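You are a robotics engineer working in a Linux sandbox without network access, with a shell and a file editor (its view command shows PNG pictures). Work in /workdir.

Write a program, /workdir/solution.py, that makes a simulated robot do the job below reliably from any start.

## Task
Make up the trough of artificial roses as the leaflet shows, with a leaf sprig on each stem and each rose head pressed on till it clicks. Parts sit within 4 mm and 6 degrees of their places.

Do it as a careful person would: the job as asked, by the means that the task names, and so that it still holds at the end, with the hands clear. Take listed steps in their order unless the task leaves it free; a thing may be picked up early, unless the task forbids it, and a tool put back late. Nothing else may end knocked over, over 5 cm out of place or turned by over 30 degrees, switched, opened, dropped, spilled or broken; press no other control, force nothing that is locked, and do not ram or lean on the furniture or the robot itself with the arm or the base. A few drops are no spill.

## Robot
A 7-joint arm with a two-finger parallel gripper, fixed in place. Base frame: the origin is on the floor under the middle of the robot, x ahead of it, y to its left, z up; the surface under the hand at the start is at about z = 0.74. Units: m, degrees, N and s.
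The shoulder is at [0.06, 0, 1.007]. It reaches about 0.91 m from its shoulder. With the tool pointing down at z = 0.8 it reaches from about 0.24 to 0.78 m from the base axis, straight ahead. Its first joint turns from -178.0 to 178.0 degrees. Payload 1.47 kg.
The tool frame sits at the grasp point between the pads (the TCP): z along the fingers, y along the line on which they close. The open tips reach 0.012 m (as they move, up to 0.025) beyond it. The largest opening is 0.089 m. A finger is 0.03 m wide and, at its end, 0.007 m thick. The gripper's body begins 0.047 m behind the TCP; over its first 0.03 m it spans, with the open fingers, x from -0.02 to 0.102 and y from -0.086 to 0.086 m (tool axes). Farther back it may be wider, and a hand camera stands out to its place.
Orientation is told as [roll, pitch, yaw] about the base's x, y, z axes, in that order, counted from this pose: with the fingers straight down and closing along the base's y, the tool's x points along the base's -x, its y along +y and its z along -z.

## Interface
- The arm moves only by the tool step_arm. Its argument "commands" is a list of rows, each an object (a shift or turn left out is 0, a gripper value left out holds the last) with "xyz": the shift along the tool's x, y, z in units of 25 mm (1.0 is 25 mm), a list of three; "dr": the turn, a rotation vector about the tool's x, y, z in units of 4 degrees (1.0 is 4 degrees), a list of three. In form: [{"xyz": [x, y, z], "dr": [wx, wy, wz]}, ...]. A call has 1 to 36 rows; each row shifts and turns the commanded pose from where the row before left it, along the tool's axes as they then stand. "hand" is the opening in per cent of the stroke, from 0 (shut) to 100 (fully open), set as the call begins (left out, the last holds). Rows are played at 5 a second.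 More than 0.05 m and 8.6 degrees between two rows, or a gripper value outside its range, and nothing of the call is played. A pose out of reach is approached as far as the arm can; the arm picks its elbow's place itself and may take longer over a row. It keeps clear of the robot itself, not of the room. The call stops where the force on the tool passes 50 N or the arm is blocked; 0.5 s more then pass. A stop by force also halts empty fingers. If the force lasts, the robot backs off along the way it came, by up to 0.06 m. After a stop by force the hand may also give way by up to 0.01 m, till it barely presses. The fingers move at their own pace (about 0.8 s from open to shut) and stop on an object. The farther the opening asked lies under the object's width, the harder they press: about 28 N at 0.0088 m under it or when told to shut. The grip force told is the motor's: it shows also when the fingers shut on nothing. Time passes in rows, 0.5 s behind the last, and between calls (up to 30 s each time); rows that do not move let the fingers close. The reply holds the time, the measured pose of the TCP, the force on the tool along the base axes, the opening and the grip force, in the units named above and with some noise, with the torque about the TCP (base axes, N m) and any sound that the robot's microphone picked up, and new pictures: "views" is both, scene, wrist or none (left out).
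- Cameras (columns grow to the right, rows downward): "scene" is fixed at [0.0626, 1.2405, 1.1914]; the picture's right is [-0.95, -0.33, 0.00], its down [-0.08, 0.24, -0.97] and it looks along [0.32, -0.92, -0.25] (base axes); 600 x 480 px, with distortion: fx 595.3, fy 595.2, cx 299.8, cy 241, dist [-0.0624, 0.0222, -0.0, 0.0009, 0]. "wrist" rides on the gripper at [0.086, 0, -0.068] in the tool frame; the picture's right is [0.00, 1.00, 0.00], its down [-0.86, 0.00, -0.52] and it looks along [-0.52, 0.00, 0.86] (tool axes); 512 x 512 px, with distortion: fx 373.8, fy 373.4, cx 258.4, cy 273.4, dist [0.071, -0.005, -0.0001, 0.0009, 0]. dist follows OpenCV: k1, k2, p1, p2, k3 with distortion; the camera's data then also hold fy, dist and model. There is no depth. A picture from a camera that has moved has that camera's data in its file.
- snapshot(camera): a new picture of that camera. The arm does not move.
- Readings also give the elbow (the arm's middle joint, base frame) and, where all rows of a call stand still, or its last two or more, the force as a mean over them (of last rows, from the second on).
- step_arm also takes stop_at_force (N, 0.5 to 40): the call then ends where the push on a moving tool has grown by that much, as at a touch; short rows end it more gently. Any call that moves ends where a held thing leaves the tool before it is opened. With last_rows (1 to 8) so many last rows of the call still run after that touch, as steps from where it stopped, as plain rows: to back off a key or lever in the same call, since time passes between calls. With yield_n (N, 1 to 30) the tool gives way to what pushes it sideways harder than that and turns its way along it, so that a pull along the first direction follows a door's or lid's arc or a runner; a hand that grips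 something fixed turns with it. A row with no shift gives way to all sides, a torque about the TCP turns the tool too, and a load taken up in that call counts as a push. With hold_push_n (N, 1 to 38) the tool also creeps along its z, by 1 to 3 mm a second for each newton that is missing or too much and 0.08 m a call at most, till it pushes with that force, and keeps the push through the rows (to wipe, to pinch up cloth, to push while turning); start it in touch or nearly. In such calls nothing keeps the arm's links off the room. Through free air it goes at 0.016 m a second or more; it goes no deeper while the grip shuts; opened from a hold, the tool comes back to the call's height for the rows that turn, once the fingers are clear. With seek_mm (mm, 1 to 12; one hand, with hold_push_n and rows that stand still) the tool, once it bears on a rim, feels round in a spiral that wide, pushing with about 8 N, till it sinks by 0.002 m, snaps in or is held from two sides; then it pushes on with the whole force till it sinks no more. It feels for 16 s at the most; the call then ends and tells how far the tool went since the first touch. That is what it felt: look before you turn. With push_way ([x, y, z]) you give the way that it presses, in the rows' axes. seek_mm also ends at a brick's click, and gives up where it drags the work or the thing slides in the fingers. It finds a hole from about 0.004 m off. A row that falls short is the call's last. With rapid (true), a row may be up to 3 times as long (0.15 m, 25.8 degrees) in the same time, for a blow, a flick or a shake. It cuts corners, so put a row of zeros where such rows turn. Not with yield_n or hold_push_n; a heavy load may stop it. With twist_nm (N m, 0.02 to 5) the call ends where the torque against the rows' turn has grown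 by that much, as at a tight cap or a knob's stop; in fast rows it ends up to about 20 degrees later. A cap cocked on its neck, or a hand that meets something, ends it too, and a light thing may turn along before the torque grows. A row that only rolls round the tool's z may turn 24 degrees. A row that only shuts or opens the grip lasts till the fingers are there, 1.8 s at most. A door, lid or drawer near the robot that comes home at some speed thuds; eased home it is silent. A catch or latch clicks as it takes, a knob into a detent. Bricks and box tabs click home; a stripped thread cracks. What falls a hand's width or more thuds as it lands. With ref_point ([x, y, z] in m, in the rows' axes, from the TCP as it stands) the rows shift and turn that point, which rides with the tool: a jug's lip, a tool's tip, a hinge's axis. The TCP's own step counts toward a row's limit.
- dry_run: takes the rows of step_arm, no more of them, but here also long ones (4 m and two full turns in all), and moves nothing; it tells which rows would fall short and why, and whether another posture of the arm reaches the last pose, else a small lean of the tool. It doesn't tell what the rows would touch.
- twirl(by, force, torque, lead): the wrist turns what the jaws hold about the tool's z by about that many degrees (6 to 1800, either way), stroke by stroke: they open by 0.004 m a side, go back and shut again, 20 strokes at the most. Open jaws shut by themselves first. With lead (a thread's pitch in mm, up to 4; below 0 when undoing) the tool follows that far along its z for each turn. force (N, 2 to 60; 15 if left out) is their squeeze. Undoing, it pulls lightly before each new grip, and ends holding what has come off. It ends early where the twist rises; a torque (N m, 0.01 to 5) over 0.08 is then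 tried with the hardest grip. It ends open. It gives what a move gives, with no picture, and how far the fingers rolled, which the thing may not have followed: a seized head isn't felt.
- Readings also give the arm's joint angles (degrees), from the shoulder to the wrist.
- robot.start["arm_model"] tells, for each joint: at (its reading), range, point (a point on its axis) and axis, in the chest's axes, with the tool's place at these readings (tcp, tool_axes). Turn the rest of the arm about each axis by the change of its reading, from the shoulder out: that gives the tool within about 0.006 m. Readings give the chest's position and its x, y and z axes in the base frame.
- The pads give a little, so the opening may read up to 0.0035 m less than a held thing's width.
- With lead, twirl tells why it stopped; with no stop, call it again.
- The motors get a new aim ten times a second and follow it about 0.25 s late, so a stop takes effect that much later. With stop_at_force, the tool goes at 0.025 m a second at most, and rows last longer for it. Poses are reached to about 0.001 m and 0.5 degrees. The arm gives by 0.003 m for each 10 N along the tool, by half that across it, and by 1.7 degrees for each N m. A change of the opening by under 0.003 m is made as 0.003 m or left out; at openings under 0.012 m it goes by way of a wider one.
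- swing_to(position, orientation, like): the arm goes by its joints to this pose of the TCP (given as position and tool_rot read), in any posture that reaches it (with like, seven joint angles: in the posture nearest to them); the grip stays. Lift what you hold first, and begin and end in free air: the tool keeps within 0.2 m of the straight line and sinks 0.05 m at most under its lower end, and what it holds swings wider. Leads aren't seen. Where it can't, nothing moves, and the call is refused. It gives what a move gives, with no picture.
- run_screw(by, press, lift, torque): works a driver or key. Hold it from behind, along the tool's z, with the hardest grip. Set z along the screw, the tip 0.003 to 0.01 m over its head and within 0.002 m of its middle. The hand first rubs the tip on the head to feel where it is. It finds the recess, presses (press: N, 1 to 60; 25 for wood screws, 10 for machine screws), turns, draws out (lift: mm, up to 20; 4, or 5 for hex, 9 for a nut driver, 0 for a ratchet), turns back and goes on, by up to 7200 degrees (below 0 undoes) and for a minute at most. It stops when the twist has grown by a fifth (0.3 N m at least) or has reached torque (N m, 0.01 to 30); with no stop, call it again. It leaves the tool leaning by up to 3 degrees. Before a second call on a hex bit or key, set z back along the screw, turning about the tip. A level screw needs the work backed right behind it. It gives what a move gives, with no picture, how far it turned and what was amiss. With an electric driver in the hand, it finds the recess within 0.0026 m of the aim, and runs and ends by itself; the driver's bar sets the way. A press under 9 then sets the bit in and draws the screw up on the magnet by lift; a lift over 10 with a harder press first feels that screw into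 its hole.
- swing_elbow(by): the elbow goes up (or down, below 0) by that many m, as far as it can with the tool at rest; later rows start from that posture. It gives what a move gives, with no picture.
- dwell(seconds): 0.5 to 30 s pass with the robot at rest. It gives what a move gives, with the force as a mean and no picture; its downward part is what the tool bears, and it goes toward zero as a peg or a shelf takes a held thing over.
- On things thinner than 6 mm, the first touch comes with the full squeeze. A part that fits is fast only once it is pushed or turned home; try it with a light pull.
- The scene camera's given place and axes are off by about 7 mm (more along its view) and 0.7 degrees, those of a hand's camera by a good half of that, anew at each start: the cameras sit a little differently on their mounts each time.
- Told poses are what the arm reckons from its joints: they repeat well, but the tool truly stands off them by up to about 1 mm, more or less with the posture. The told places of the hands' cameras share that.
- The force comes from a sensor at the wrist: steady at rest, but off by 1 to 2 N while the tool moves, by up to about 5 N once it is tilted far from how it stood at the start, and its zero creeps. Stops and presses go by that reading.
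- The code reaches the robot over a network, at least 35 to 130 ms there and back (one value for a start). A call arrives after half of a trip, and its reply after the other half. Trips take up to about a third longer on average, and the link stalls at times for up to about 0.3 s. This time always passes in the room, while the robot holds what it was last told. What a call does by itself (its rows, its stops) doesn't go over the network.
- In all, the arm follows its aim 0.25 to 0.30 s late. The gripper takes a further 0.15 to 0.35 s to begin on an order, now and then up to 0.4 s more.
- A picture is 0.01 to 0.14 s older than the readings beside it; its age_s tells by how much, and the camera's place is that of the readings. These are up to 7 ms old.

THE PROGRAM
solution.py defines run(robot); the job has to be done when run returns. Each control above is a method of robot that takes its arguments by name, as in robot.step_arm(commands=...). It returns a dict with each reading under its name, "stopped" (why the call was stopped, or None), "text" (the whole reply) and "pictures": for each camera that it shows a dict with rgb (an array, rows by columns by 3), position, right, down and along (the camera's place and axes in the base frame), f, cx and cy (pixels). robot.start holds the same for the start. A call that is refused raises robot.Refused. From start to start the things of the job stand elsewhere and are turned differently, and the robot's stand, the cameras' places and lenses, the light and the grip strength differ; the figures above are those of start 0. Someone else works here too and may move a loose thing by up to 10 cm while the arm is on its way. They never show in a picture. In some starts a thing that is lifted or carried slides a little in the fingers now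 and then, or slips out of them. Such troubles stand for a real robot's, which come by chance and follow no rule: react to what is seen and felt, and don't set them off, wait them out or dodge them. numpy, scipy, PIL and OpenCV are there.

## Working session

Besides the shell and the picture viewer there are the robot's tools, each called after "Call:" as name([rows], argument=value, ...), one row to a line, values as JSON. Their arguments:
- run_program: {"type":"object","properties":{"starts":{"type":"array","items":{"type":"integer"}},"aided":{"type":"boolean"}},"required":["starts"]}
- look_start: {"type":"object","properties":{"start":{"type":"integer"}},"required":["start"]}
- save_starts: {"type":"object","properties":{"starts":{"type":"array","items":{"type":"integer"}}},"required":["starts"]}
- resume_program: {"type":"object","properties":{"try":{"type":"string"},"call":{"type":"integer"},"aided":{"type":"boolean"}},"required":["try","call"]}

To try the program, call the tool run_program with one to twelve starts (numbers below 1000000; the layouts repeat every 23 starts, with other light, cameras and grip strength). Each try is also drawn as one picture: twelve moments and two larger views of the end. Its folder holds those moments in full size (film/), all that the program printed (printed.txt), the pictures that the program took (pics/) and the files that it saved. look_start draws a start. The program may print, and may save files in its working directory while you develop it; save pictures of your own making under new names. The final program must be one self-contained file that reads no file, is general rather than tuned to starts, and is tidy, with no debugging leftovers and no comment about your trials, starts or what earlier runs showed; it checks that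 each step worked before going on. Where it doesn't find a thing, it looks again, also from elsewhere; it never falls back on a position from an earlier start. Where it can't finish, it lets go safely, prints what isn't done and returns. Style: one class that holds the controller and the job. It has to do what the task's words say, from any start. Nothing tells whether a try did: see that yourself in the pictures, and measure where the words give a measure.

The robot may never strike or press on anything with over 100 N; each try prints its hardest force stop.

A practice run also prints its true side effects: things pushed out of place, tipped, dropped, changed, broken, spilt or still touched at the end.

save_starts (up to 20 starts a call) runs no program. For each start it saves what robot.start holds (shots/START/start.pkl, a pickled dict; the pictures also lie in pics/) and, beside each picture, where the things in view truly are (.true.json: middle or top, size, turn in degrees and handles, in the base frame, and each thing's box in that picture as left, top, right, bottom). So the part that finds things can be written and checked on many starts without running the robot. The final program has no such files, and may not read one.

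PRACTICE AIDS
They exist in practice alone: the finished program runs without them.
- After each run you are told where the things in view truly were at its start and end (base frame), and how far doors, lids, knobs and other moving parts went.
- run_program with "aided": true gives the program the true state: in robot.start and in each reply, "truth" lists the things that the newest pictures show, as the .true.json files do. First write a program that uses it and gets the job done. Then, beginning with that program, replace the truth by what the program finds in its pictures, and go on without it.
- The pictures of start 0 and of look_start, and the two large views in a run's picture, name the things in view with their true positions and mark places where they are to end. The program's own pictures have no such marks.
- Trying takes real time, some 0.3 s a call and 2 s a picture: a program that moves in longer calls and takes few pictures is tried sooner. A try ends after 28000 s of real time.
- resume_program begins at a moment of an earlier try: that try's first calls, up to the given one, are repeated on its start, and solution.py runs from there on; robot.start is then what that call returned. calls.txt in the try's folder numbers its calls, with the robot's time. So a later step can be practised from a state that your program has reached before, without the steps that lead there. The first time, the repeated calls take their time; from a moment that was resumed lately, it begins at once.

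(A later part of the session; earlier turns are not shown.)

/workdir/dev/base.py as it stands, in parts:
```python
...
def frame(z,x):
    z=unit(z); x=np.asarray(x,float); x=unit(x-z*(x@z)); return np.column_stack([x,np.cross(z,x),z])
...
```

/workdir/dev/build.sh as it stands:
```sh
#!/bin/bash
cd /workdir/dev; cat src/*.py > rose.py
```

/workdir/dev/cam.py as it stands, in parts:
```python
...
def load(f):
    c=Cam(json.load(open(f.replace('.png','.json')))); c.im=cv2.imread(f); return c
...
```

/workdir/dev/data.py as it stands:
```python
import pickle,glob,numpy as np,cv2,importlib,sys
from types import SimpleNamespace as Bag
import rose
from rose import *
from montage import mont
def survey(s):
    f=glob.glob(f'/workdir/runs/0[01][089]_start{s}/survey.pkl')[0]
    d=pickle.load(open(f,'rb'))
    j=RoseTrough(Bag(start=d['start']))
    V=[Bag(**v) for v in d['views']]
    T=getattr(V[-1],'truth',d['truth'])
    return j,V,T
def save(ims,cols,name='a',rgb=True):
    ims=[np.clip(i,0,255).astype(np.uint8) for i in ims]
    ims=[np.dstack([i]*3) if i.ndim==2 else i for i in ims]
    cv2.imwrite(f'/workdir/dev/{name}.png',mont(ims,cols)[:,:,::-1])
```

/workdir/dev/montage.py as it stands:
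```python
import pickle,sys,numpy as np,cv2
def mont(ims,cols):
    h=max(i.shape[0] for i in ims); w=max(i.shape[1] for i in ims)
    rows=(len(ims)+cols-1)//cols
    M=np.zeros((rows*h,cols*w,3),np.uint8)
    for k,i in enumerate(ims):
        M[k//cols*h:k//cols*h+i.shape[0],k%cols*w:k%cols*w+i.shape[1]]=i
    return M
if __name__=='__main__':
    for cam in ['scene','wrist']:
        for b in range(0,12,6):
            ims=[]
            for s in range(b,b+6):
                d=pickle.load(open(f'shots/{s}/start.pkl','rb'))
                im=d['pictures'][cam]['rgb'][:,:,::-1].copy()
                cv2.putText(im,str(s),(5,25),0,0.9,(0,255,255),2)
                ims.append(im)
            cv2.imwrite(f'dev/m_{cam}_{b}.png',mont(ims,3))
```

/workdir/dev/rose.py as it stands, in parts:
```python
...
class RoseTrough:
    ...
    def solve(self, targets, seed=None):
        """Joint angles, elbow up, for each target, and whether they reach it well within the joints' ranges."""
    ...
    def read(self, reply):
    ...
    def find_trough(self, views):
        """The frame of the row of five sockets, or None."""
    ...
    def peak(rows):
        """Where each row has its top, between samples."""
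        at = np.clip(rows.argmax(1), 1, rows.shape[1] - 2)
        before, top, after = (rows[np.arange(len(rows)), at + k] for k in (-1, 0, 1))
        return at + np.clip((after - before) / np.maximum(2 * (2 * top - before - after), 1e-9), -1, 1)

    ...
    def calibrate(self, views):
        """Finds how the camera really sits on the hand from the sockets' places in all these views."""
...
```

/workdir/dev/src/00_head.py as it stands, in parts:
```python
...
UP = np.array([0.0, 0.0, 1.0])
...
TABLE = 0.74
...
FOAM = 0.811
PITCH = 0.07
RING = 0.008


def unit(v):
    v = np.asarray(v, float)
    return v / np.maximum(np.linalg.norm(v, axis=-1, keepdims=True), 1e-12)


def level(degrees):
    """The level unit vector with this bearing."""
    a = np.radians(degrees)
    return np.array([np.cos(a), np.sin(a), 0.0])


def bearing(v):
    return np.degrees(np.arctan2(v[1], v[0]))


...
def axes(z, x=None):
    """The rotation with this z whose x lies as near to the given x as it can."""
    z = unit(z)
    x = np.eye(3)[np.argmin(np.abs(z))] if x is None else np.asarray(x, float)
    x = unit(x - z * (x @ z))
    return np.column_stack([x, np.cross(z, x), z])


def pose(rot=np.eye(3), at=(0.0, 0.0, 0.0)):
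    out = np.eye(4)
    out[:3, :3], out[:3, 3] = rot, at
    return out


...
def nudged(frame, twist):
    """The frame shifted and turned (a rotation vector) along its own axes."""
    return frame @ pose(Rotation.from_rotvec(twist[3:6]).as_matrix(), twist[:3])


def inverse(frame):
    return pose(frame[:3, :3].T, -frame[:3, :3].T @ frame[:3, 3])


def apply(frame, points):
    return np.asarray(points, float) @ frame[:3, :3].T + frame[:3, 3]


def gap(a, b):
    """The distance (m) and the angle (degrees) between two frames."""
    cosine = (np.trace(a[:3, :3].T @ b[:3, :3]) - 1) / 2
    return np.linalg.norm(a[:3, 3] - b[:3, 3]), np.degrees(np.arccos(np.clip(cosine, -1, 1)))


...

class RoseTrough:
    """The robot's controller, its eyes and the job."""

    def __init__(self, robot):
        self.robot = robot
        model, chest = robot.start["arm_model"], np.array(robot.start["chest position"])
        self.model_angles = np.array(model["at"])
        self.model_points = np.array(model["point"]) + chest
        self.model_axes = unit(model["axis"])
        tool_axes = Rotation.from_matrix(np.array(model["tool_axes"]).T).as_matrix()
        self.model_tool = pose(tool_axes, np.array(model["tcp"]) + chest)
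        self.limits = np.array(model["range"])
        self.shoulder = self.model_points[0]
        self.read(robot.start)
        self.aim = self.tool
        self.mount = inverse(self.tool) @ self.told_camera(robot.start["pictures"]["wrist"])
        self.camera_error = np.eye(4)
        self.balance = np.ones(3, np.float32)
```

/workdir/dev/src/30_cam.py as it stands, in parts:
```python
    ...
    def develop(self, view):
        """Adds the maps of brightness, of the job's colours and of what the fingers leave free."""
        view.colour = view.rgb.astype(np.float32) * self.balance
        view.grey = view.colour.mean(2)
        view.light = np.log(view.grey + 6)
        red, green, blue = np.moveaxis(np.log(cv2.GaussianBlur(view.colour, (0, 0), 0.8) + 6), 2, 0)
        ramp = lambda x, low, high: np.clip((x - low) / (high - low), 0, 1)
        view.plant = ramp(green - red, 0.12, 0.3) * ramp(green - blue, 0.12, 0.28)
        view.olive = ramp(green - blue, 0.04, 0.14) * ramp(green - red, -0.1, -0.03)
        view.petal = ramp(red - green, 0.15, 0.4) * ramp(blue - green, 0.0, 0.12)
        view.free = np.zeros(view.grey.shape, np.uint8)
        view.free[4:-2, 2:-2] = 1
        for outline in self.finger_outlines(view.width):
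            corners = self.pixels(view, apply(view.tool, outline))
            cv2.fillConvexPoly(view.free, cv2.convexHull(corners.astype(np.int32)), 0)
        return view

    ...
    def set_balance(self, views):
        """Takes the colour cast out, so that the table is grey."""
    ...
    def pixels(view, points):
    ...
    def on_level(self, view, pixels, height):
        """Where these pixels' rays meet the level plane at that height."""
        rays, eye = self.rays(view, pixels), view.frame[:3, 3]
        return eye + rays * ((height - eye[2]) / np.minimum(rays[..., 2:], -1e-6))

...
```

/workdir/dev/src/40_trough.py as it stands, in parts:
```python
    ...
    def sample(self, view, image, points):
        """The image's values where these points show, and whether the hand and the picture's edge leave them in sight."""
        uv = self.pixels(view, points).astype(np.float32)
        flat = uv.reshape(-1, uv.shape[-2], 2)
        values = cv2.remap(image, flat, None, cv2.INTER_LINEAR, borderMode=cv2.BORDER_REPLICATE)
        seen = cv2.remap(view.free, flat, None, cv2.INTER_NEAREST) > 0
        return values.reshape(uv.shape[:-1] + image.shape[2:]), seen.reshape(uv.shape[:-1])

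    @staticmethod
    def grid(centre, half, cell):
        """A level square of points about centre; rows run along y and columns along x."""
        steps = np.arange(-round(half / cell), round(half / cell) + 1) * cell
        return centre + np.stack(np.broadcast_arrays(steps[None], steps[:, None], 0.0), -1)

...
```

```bash
cd /workdir/dev; python3 - <<'E'
s=open('src/00_head.py').read()
s=s.replace('''class RoseTrough:''','''def lathe(*profile):
    """Points on the rings (radius, height) of a turned shape."""
    ring = np.array([level(a) for a in range(0, 360, 15)])
    return np.vstack([radius * ring + height * UP for radius, height in profile])


def new_part(kind, variant, frame):
    """A part with its convex pieces (what it looks like) and its balls (the room it takes), from its foot up."""
    if kind == "stem":
        length = STEM_LENGTHS[variant]
        collar = length - COLLAR
        pieces = [("plant", lathe((0.002, 0), (0.0029, 0.002), (0.0029, length - 0.002), (0.002, length))),
                  ("plant", lathe((0.003, collar - 0.005), (0.0052, collar - 0.001), (0.0052, collar)))]
        balls = [(0, 0, z, 0.004) for z in np.linspace(0.004, length - 0.004, 24)]
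    elif kind == "sprig":
        length = 0.02
        leaf = np.array([(0.007, 0.002, 0.005), (0.0095, 0.0068, 0.0065), (0.014, 0.0105, 0.008), (0.021, 0.012, 0.0098),
                         (0.028, 0.0105, 0.0103), (0.035, 0.0065, 0.0098), (0.043, 0.0, 0.0087)])
        leaf = np.vstack([leaf, leaf * [1, -1, 1]])
        pieces = [("plant", lathe((0.0055, 0), (0.0069, 0.0015), (0.0069, length))), ("plant", leaf),
                  ("plant", leaf * [-1, 1, 1]), ("bore", lathe((0.0037, 0))), ("bore", lathe((0.0037, length)))]
        balls = [(0, 0, 0.007, 0.008), (0, 0, 0.013, 0.008)] + [
            (side * x, y, 0.009, 0.006) for side in (-1, 1)
            for x, y in ((0.016, 0.006), (0.016, -0.006), (0.027, 0.005), (0.027, -0.005), (0.037, 0))]
    else:
        length = 0.044
        pieces = [("plant", lathe((0.0053, 0), (0.0053, 0.008))), ("plant", lathe((0.0053, 0.008), (0.009, 0.0155))),
                  ("pale" if variant == "white" else "petal",
                   lathe((0.009, 0.0145), (0.015, 0.0185), (0.018, 0.023), (0.02, 0.03), (0.021, 0.038),
                         (0.0195, 0.041), (0.014, 0.0435)))]
        balls = [(0, 0, 0.006, 0.007), (0, 0, 0.026, 0.018)] + [(*(0.01 * level(a))[:2], 0.033, 0.012) for a in range(0, 360, 60)]
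    return Bag(kind=kind, variant=variant, name=f"{variant} {kind}", length=length, pieces=pieces,
               balls=np.array(balls), frame=frame, floor=TABLE)


def middle(part):
    return apply(part.frame, UP * part.length * (0.7 if part.kind == "head" else 0.5))


class RoseTrough:''')
s=s.replace("RING = 0.008\n","""RING = 0.008
STEM_LENGTHS = {"short": 0.135, "medium": 0.16, "long": 0.185}
COLLAR = 0.058
""")
open('src/00_head.py','w').write(s)
s=open('src/30_cam.py').read()
s=s.replace("        view.free = np.zeros","        view.pale = (1 - view.plant) * (1 - view.petal)\n        view.free = np.zeros")
open('src/30_cam.py','w').write(s)
E
cat > src/50_fit.py <<'E'

    # ---------------------------------------------------------------- fitting a part's shape to pictures

    def outline(self, view, part):
        """Points on the part's outline in this view, their outward directions in the picture and their pieces' looks."""
        eye = apply(inverse(part.frame), view.frame[:3, 3])
        hulls = []
        for looks, points in part.pieces:
            if looks == "bore" and (eye - points[0]) @ UP * (points[0, 2] - part.length / 2) <= 0:
                continue
            uv = self.pixels(view, apply(part.frame, points))
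            order = cv2.convexHull(uv.astype(np.float32), returnPoints=False)[:, 0]
            sides = np.roll(uv[order], -1, 0) - uv[order]
            hulls.append(Bag(looks=looks, points=points[order], uv=uv[order], lengths=np.linalg.norm(sides, axis=1),
                             normals=unit(sides[:, ::-1] * [1, -1]), depth=np.linalg.norm(points.mean(0) - eye)))
        found = []
        for hull in hulls:
            run = np.r_[0, np.cumsum(np.minimum(hull.lengths, 2 + hull.lengths / 3))]
            at = np.linspace(0, run[-1], int(np.clip(run[-1] / 2, 8, 70)), endpoint=False)
            side = np.searchsorted(run, at, "right") - 1
            share = ((at - run[side]) / (run[side + 1] - run[side]))[:, None]
            points = apply(part.frame, hull.points[side] * (1 - share) + np.roll(hull.points, -1, 0)[side] * share)
            uv, shown = self.pixels(view, points), points[:, 2] > part.floor - 0.004
            for other in hulls:
                hides = other.looks == hull.looks or other.depth < hull.depth
                if other is not hull and hides and "bore" not in (hull.looks, other.looks):
                    shown &= np.max(uv @ other.normals.T - np.sum(other.uv * other.normals, 1), 1) > 1
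            found.append((points[shown], hull.normals[side][shown], np.full(shown.sum(), hull.looks)))
        return [np.concatenate(column) for column in zip(*found)]

    def edges(self, view, part, reach):
        """For each outline point in sight: the point, its direction, the picture's edge across it and that edge's worth."""
        points, normals, looks = self.outline(view, part)
        uv = self.pixels(view, points)
        inside = np.all((uv > 2) & (uv < np.array(view.free.shape[::-1]) - 3), 1)
        inside[inside] = view.free[tuple(uv[inside, ::-1].round().astype(int).T)] > 0
        if inside.sum() < 6:
            return None
        points, normals, looks, uv = points[inside], normals[inside], looks[inside], uv[inside]
        scale = view.lens[0, 0] / np.linalg.norm(points.mean(0) - view.frame[:3, 3])
        span = int(np.clip(reach * scale, 2, 30)) + 1
        steps = np.arange(-span - 7, span + 8)
        across = (uv[:, None] + normals[:, None] * steps[:, None]).astype(np.float32)
        along = lambda image: cv2.remap(image, across, None, cv2.INTER_LINEAR, borderMode=cv2.BORDER_REPLICATE)
        ahead = lambda rows, by: np.roll(rows, -by, 1)
        colour = along(view.colour)
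        grey = ndimage.uniform_filter1d(colour.mean(2), 7, axis=1)
        change = ahead(colour, 1) - ahead(colour, -1)
        brighter = change.mean(2)
        contrast = np.sqrt(brighter ** 2 + 4 * change.var(2)) / (grey + 12)
        strength = contrast / (contrast + 0.15)
        fits = np.where(brighter > 0, 1.0, 0.0)
        for name in set(looks) - {"bore"}:
            own = along(getattr(view, name))
            beyond = np.max([ahead(strength, by) for by in (4, 5, 6)], 0) if name == "pale" else ahead(own, 2)
            fits[looks == name] = (np.maximum(ahead(own, -2), ahead(own, -3)) * (1 - 0.8 * beyond))[looks == name]
        crest = (contrast >= ahead(contrast, 1)) & (contrast >= ahead(contrast, -1)) & (along(view.free) > 0)
        worth = strength * fits * crest * (np.abs(steps) <= span)
        best, rows = np.argmax(worth * np.exp(-0.7 * (steps / span) ** 2), 1).clip(1), np.arange(len(uv))
        offset = steps[best] - 1 + self.peak(contrast[rows[:, None], best[:, None] + [-1, 0, 1]])
        return Bag(view=view, points=points, normals=normals, uv=uv + normals * offset[:, None], offset=offset,
                   scale=scale, worth=np.clip(worth[rows, best] / 0.15 - 0.5, 0, 1))

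    def fit(self, part, views, spread, pivot=None, reaches=(0.008, 0.005, 0.003, 0.002, 0.0012, 0.0012)):
        """Moves the part's frame onto its edges in the views; spread (m, rad) tells how freely, along the pivot's axes.

        Returns the share of the outline that the better views bear out, and sets part.evidence.
        """
        pivot = pose(part.frame[:3, :3], middle(part)) if pivot is None else pivot
        own, twist, spread = inverse(pivot) @ part.frame, np.zeros(6), np.array(spread, float)
        for reach in reaches:
            found = [edges for edges in (self.edges(view, part, reach) for view in views) if edges]
            if not found:
                break
            rows, misses, weights, limits = [], [], [], []
            here = nudged(pivot, twist)
            for edges in found:
                arms = edges.points - here[:3, 3]
                moves = [np.broadcast_to(axis, arms.shape) for axis in here[:3, :3].T]
                moves += [np.cross(axis, arms) for axis in here[:3, :3].T]
                shifts = self.pixels(edges.view, edges.points + 1e-4 * np.array(moves)) - self.pixels(edges.view, edges.points)
                rows.append(np.sum(shifts * edges.normals, 2).T / 1e-4)
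                misses.append(edges.offset)
                weights.append(edges.worth / (1 + (0.0006 * edges.scale) ** 2) / 3)
                limits.append(np.full(len(arms), 0.5 + reach * edges.scale / 3))
            rows, misses, weights, limits = map(np.concatenate, (rows, misses, weights, limits))
            step = np.zeros(6)
            for _ in range(4):
                weight = weights / (1 + ((misses - rows @ step) / limits) ** 2)
                step = np.linalg.solve(rows.T * weight @ rows + np.diag(spread ** -2),
                                       rows.T * weight @ misses - twist / spread ** 2)
            twist += step
            part.frame = nudged(pivot, twist) @ own
        borne = [edges.worth * (np.abs(edges.offset) < 1 + 0.0007 * edges.scale) for edges in found]
        part.evidence = sum(np.sum(hits - 0.4) for hits in borne)
        shares = sorted((hits.sum() / max(len(hits), 25) for hits in borne), reverse=True)
        return float(np.mean(shares[:(len(shares) + 1) // 2])) if shares else 0.0
E
./build.sh; cat >> data.py <<'E'
def overlay(j,v,part,zoom=None,size=300,half=None,reach=.0012):
    c=j.pixels(v,middle(part)); sc=v.lens[0,0]/np.linalg.norm(middle(part)-v.frame[:3,3])
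    half=half or {'stem':.07,'sprig':.05,'head':.035}[part.kind]; z=size/(2*half*sc)
    M=np.array([[z,0,size/2-z*c[0]],[0,z,size/2-z*c[1]]])
    im=cv2.warpAffine(v.colour,M,(size,size),flags=cv2.INTER_CUBIC); im=(255*np.clip(im/max(60,np.percentile(im,99)),0,1)**.7).astype(np.uint8)
    e=j.edges(v,part,reach)
    if e:
        for p,w,o in zip(j.pixels(v,e.points),e.worth,e.offset):
            q=(M@[*p,1]*16).astype(int); cv2.circle(im,tuple(map(int,q)),14,(255,255,0) if w>.5 and abs(o)<1+.0007*e.scale else (255,0,0),-1,cv2.LINE_AA,4)
    return im
def ready(s):
    j,V,T=survey(s); j.set_balance(V)
    for v in V: j.develop(v)
    j.trough=j.find_trough(V); j.calibrate(V); return j,V,T
E
cat > t_fit0.py <<'E'
from data import *
import time
j,V,T=ready(0)
S=[Bag(**v) for v in pickle.load(open('/workdir/runs/012_start0/side.pkl','rb'))]
for v in S: j.develop(v)
j.calibrate(V+S); ims=[]
for kind,var,at in(('head','white',[.56,.05,.945]),('sprig','leaf',[.559,.046,.9]),('stem','long',[.558,.047,.774])):
    p=new_part(kind,var,pose(at=at)); p.floor=FOAM; t=time.time()
    sh=j.fit(p,S,[.01]*3+[.2]*3); print(kind,sh,p.evidence,p.frame[:3,3].round(4),p.frame[:3,2].round(3),bearing(p.frame[:3,0]),time.time()-t)
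    ims+=[overlay(j,S[k],p,size=400) for k in(0,2,6,8)]
save(ims,4)
E
python3 t_fit0.py
```

```text
head 0.8691122895981545 393.57155489932893 [0.5614 0.0483 0.9479] [0.027 0.    1.   ] -3.8397619541815255 0.10084986686706543
sprig 0.8743459938606646 453.3813225652057 [0.5609 0.0482 0.9013] [ 0.023 -0.01   1.   ] 2.742162538717924 0.10649871826171875
stem 0.7266124825492956 147.8369089807726 [0.5574 0.0468 0.7743] [0.023 0.009 1.   ] 0.4652303418975301 0.06559944152832031
```

View /workdir/dev/a.png

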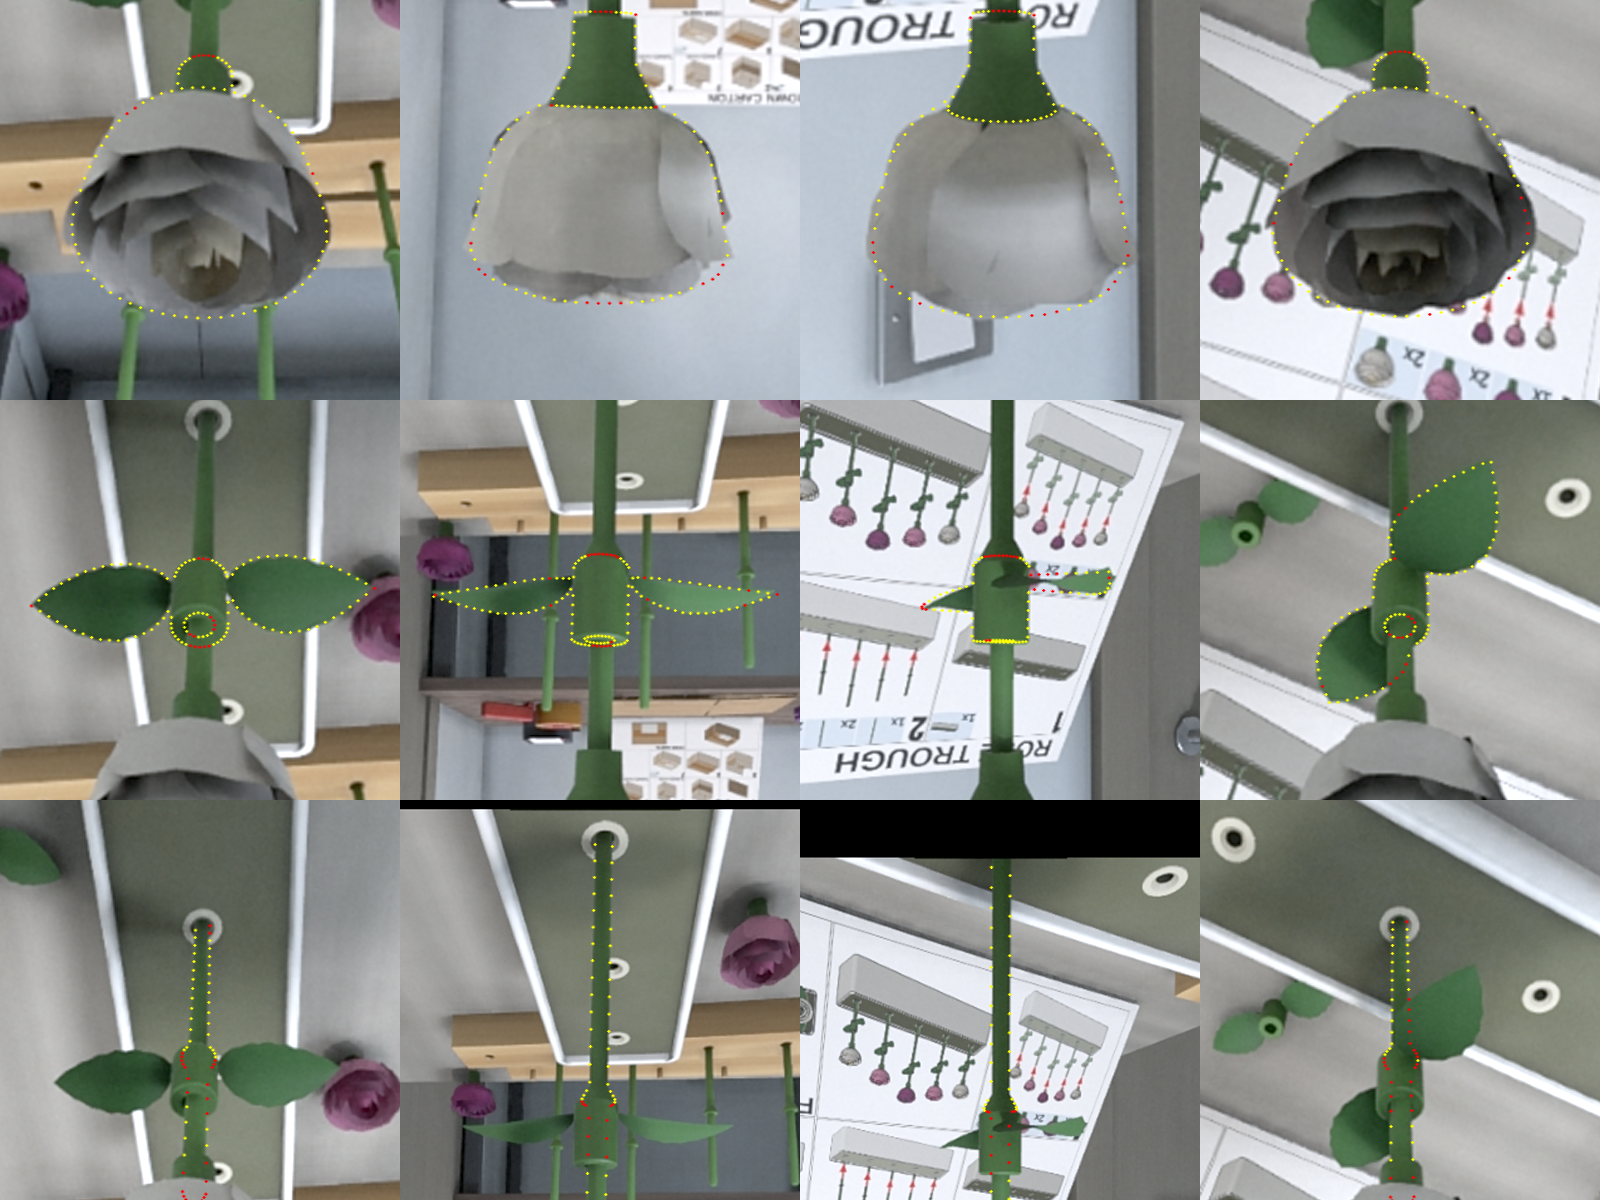

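```bash
cd /workdir/dev; python3 - <<'E'
s=open('src/00_head.py').read()
s=s.replace("lathe((0.0053, 0), (0.0053, 0.008))), (\"plant\", lathe((0.0053, 0.008), (0.009, 0.0155)))","lathe((0.0053, 0), (0.0053, 0.009))), (\"plant\", lathe((0.0053, 0.009), (0.009, 0.0163)))")
s=s.replace("""lathe((0.009, 0.0145), (0.015, 0.0185), (0.018, 0.023), (0.02, 0.03), (0.021, 0.038),
                         (0.0195, 0.041), (0.014, 0.0435))""","""lathe((0.009, 0.0152), (0.0153, 0.0192), (0.0184, 0.024), (0.0204, 0.031), (0.0214, 0.038),
                         (0.02, 0.0415), (0.014, 0.044))""")
open('src/00_head.py','w').write(s)
E
cat > src/60_scene.py <<'E'

    # ---------------------------------------------------------------- the table and what stands on it

    def stereo(self, a, b, cell=0.0015):
        """The surface points that two views from the same height agree on."""
        eye, base = a.frame[:3, 3], (b.frame[:3, 3] - a.frame[:3, 3]) * [1, 1, 0]
        length, height = np.linalg.norm(base), eye[2] - TABLE
        lowest = -int(length * 0.8 / (height + 0.8) / cell)
        count = (int(length * 0.28 / (height - 0.28) / cell) - lowest) // 16 * 16 + 16
        plane = apply(pose(axes(UP, base), eye + base / 2 - UP * height), self.grid(np.zeros(3), 0.36, cell))
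        pictures, seen = [], []
        for view in (a, b):
            picture, free = self.sample(view, cv2.GaussianBlur(np.uint8(255 * np.sqrt(view.rgb / 255)), (0, 0), 0.7), plane)
            pictures.append(cv2.copyMakeBorder(picture, 0, 0, lowest + count, -lowest, cv2.BORDER_CONSTANT))
            seen.append(free)
        matcher = cv2.StereoSGBM_create(lowest, count, 5, P1=600, P2=4000, disp12MaxDiff=1, preFilterCap=31, uniquenessRatio=12,
                                        speckleWindowSize=60, speckleRange=2, mode=cv2.STEREO_SGBM_MODE_SGBM_3WAY)
        size = len(plane)
        shift = matcher.compute(*pictures)[:, lowest + count:lowest + count + size] / 16
        column = np.arange(size) - shift
        good = (shift >= lowest) & seen[0] & (column >= 0) & (column < size)
        good &= np.take_along_axis(seen[1], np.clip(column, 0, size - 1).astype(int), 1)
        return plane[good] + (eye - plane[good]) * (shift[good] * cell / (length + shift[good] * cell))[:, None]

    @staticmethod
    def cells(points, cell):
        """A number for each little cube that holds any of these points; the next cube up has the next number."""
        return np.unique((np.round(points / cell).astype(np.int64) + 2048) @ [1 << 24, 1 << 12, 1])

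    @staticmethod
    def centres(cells, cell):
        return (((cells[:, None] >> [24, 12, 0]) & 4095) - 2048) * cell

    def surfaces(self, views, cell=0.004):
        """The points of the table top and of all above it that several pairs of views agree on."""
        found = []
        for k, a in enumerate(views):
            for b in views[:k]:
                if 0.05 < gap(a.frame, b.frame)[0] < 0.155 and abs(a.frame[2, 3] - b.frame[2, 3]) < 0.01:
                    points = self.stereo(a, b)
                    found.append(self.cells(points[points[:, 2] > TABLE - 0.01], cell))
        cells, votes = np.unique(np.concatenate(found), return_counts=True)
        stacked = votes * (np.diff(cells, prepend=0) == 1)
        near = votes + np.roll(stacked, -1) + np.roll(votes, 1) * (stacked > 0)
        return self.centres(cells[(votes >= 2) & (near >= 4)], cell)

    def carve(self, views, looks, cell=0.002):
        """The points above the table that have these looks in most views, and in which share of the views."""
        found = []
        for view in views:
            pixels = np.argwhere((getattr(view, looks) > 0.5) & (view.free > 0))[:, ::-1]
            if len(pixels):
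                heights = np.arange(TABLE + 0.004, TABLE + 0.2, 2 * cell)
                found.append(self.cells(self.on_level(view, pixels, heights[:, None, None]).reshape(-1, 3), cell))
        cells, votes = np.unique(np.concatenate(found + [np.zeros(0, np.int64)]), return_counts=True)
        points = self.centres(cells[votes >= 3], cell)
        return points, self.share(views, looks, points)

    def share(self, views, looks, points):
        """How far each point has these looks, as a mean over the views in which the trough does not hide it."""
        total, count = np.zeros(len(points)), np.full(len(points), 0.3)
        for view in views if len(points) else ():
            values, seen = self.sample(view, getattr(view, looks), points)
            ray = view.frame[:3, 3] - points
            at_rim = apply(inverse(self.trough), points + ray * (RIM - points[:, 2:]) / ray[:, 2:])
            seen &= ~np.all(np.abs(at_rim[:, :2]) < TROUGH_HALF, 1) | (points[:, 2] > FOAM)
            total, count = total + values * seen, count + seen
        return total / count
E
python3 - <<'E'
s=open('/workdir/dev/src/00_head.py').read()
s=s.replace("PITCH = 0.07\n","RIM = 0.814\nTROUGH_HALF = np.array([0.1675, 0.04])\nPITCH = 0.07\n")
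open('/workdir/dev/src/00_head.py','w').write(s)
s=open('/workdir/dev/src/40_trough.py').read()
s=s.replace("""        uv = self.pixels(view, points).astype(np.float32)
        flat = uv.reshape(-1, uv.shape[-2], 2)
        values = cv2.remap(image, flat, None, cv2.INTER_LINEAR, borderMode=cv2.BORDER_REPLICATE)
        seen = cv2.remap(view.free, flat, None, cv2.INTER_NEAREST) > 0
        return values.reshape(uv.shape[:-1] + image.shape[2:]), seen.reshape(uv.shape[:-1])
""","""        uv = self.pixels(view, points).astype(np.float32)
        count, shape = uv.size // 2, uv.shape[:-1]
        flat = np.resize(uv, (count // 256 + 1, 256, 2))
        values = cv2.remap(image, flat, None, cv2.INTER_LINEAR, borderMode=cv2.BORDER_REPLICATE)
        seen = cv2.remap(view.free, flat, None, cv2.INTER_NEAREST).ravel()[:count] > 0
        return values.reshape(flat.size // 2, -1)[:count].reshape(shape + image.shape[2:]), seen.reshape(shape)
""")
open('/workdir/dev/src/40_trough.py','w').write(s)
E
./build.sh; cat > t_scene.py <<'E'
from data import *
import time,os
def top(P,val,cell,o=np.array([-.3,-.45]),n=(1.3,1.45)):
    im=np.zeros((int(n[0]/cell),int(n[1]/cell))); I=np.round((P[:,:2]-o)/cell).astype(int); k=np.all((I>=0)&(I<im.shape),1)
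    np.maximum.at(im,tuple(I[k].T),val[k]); return im
def cached(s):
    f=f'/tmp/c{s}.pkl'
    j,V,T=ready(s)
    if not os.path.exists(f):
        t=time.time(); C=j.surfaces(V); t1=time.time(); G=j.carve(V,'plant'); print(t1-t,time.time()-t1,len(C),len(G[0]))
        pickle.dump((C,G),open(f,'wb'))
    return (j,V,T)+pickle.load(open(f,'rb'))
if __name__=='__main__':
  ims=[]
  for s in map(int,sys.argv[1:]):
    j,V,T,C,(P,sh)=cached(s)
    h=top(C,C[:,2]-TABLE+.01,.004); im=cv2.applyColorMap((np.sqrt(np.clip(h/.28,0,1))*255).astype(np.uint8),cv2.COLORMAP_TURBO)[:,:,::-1].copy(); im[h==0]=0
    ims.append(cv2.resize(im,None,fx=2,fy=2,interpolation=0))
    lo=P[:,2]<.83; g=top(P[lo],sh[lo],.002); g2=top(P[~lo],sh[~lo],.002); ims.append(np.dstack([g2**2,g**2,g**2])[:650,:724]*255)
  save(ims,2)
E
python3 t_scene.py 1 12
```

```text
2.252711057662964 0.20149731636047363 76524 40141
2.388990640640259 0.2014172077178955 73178 37071
```

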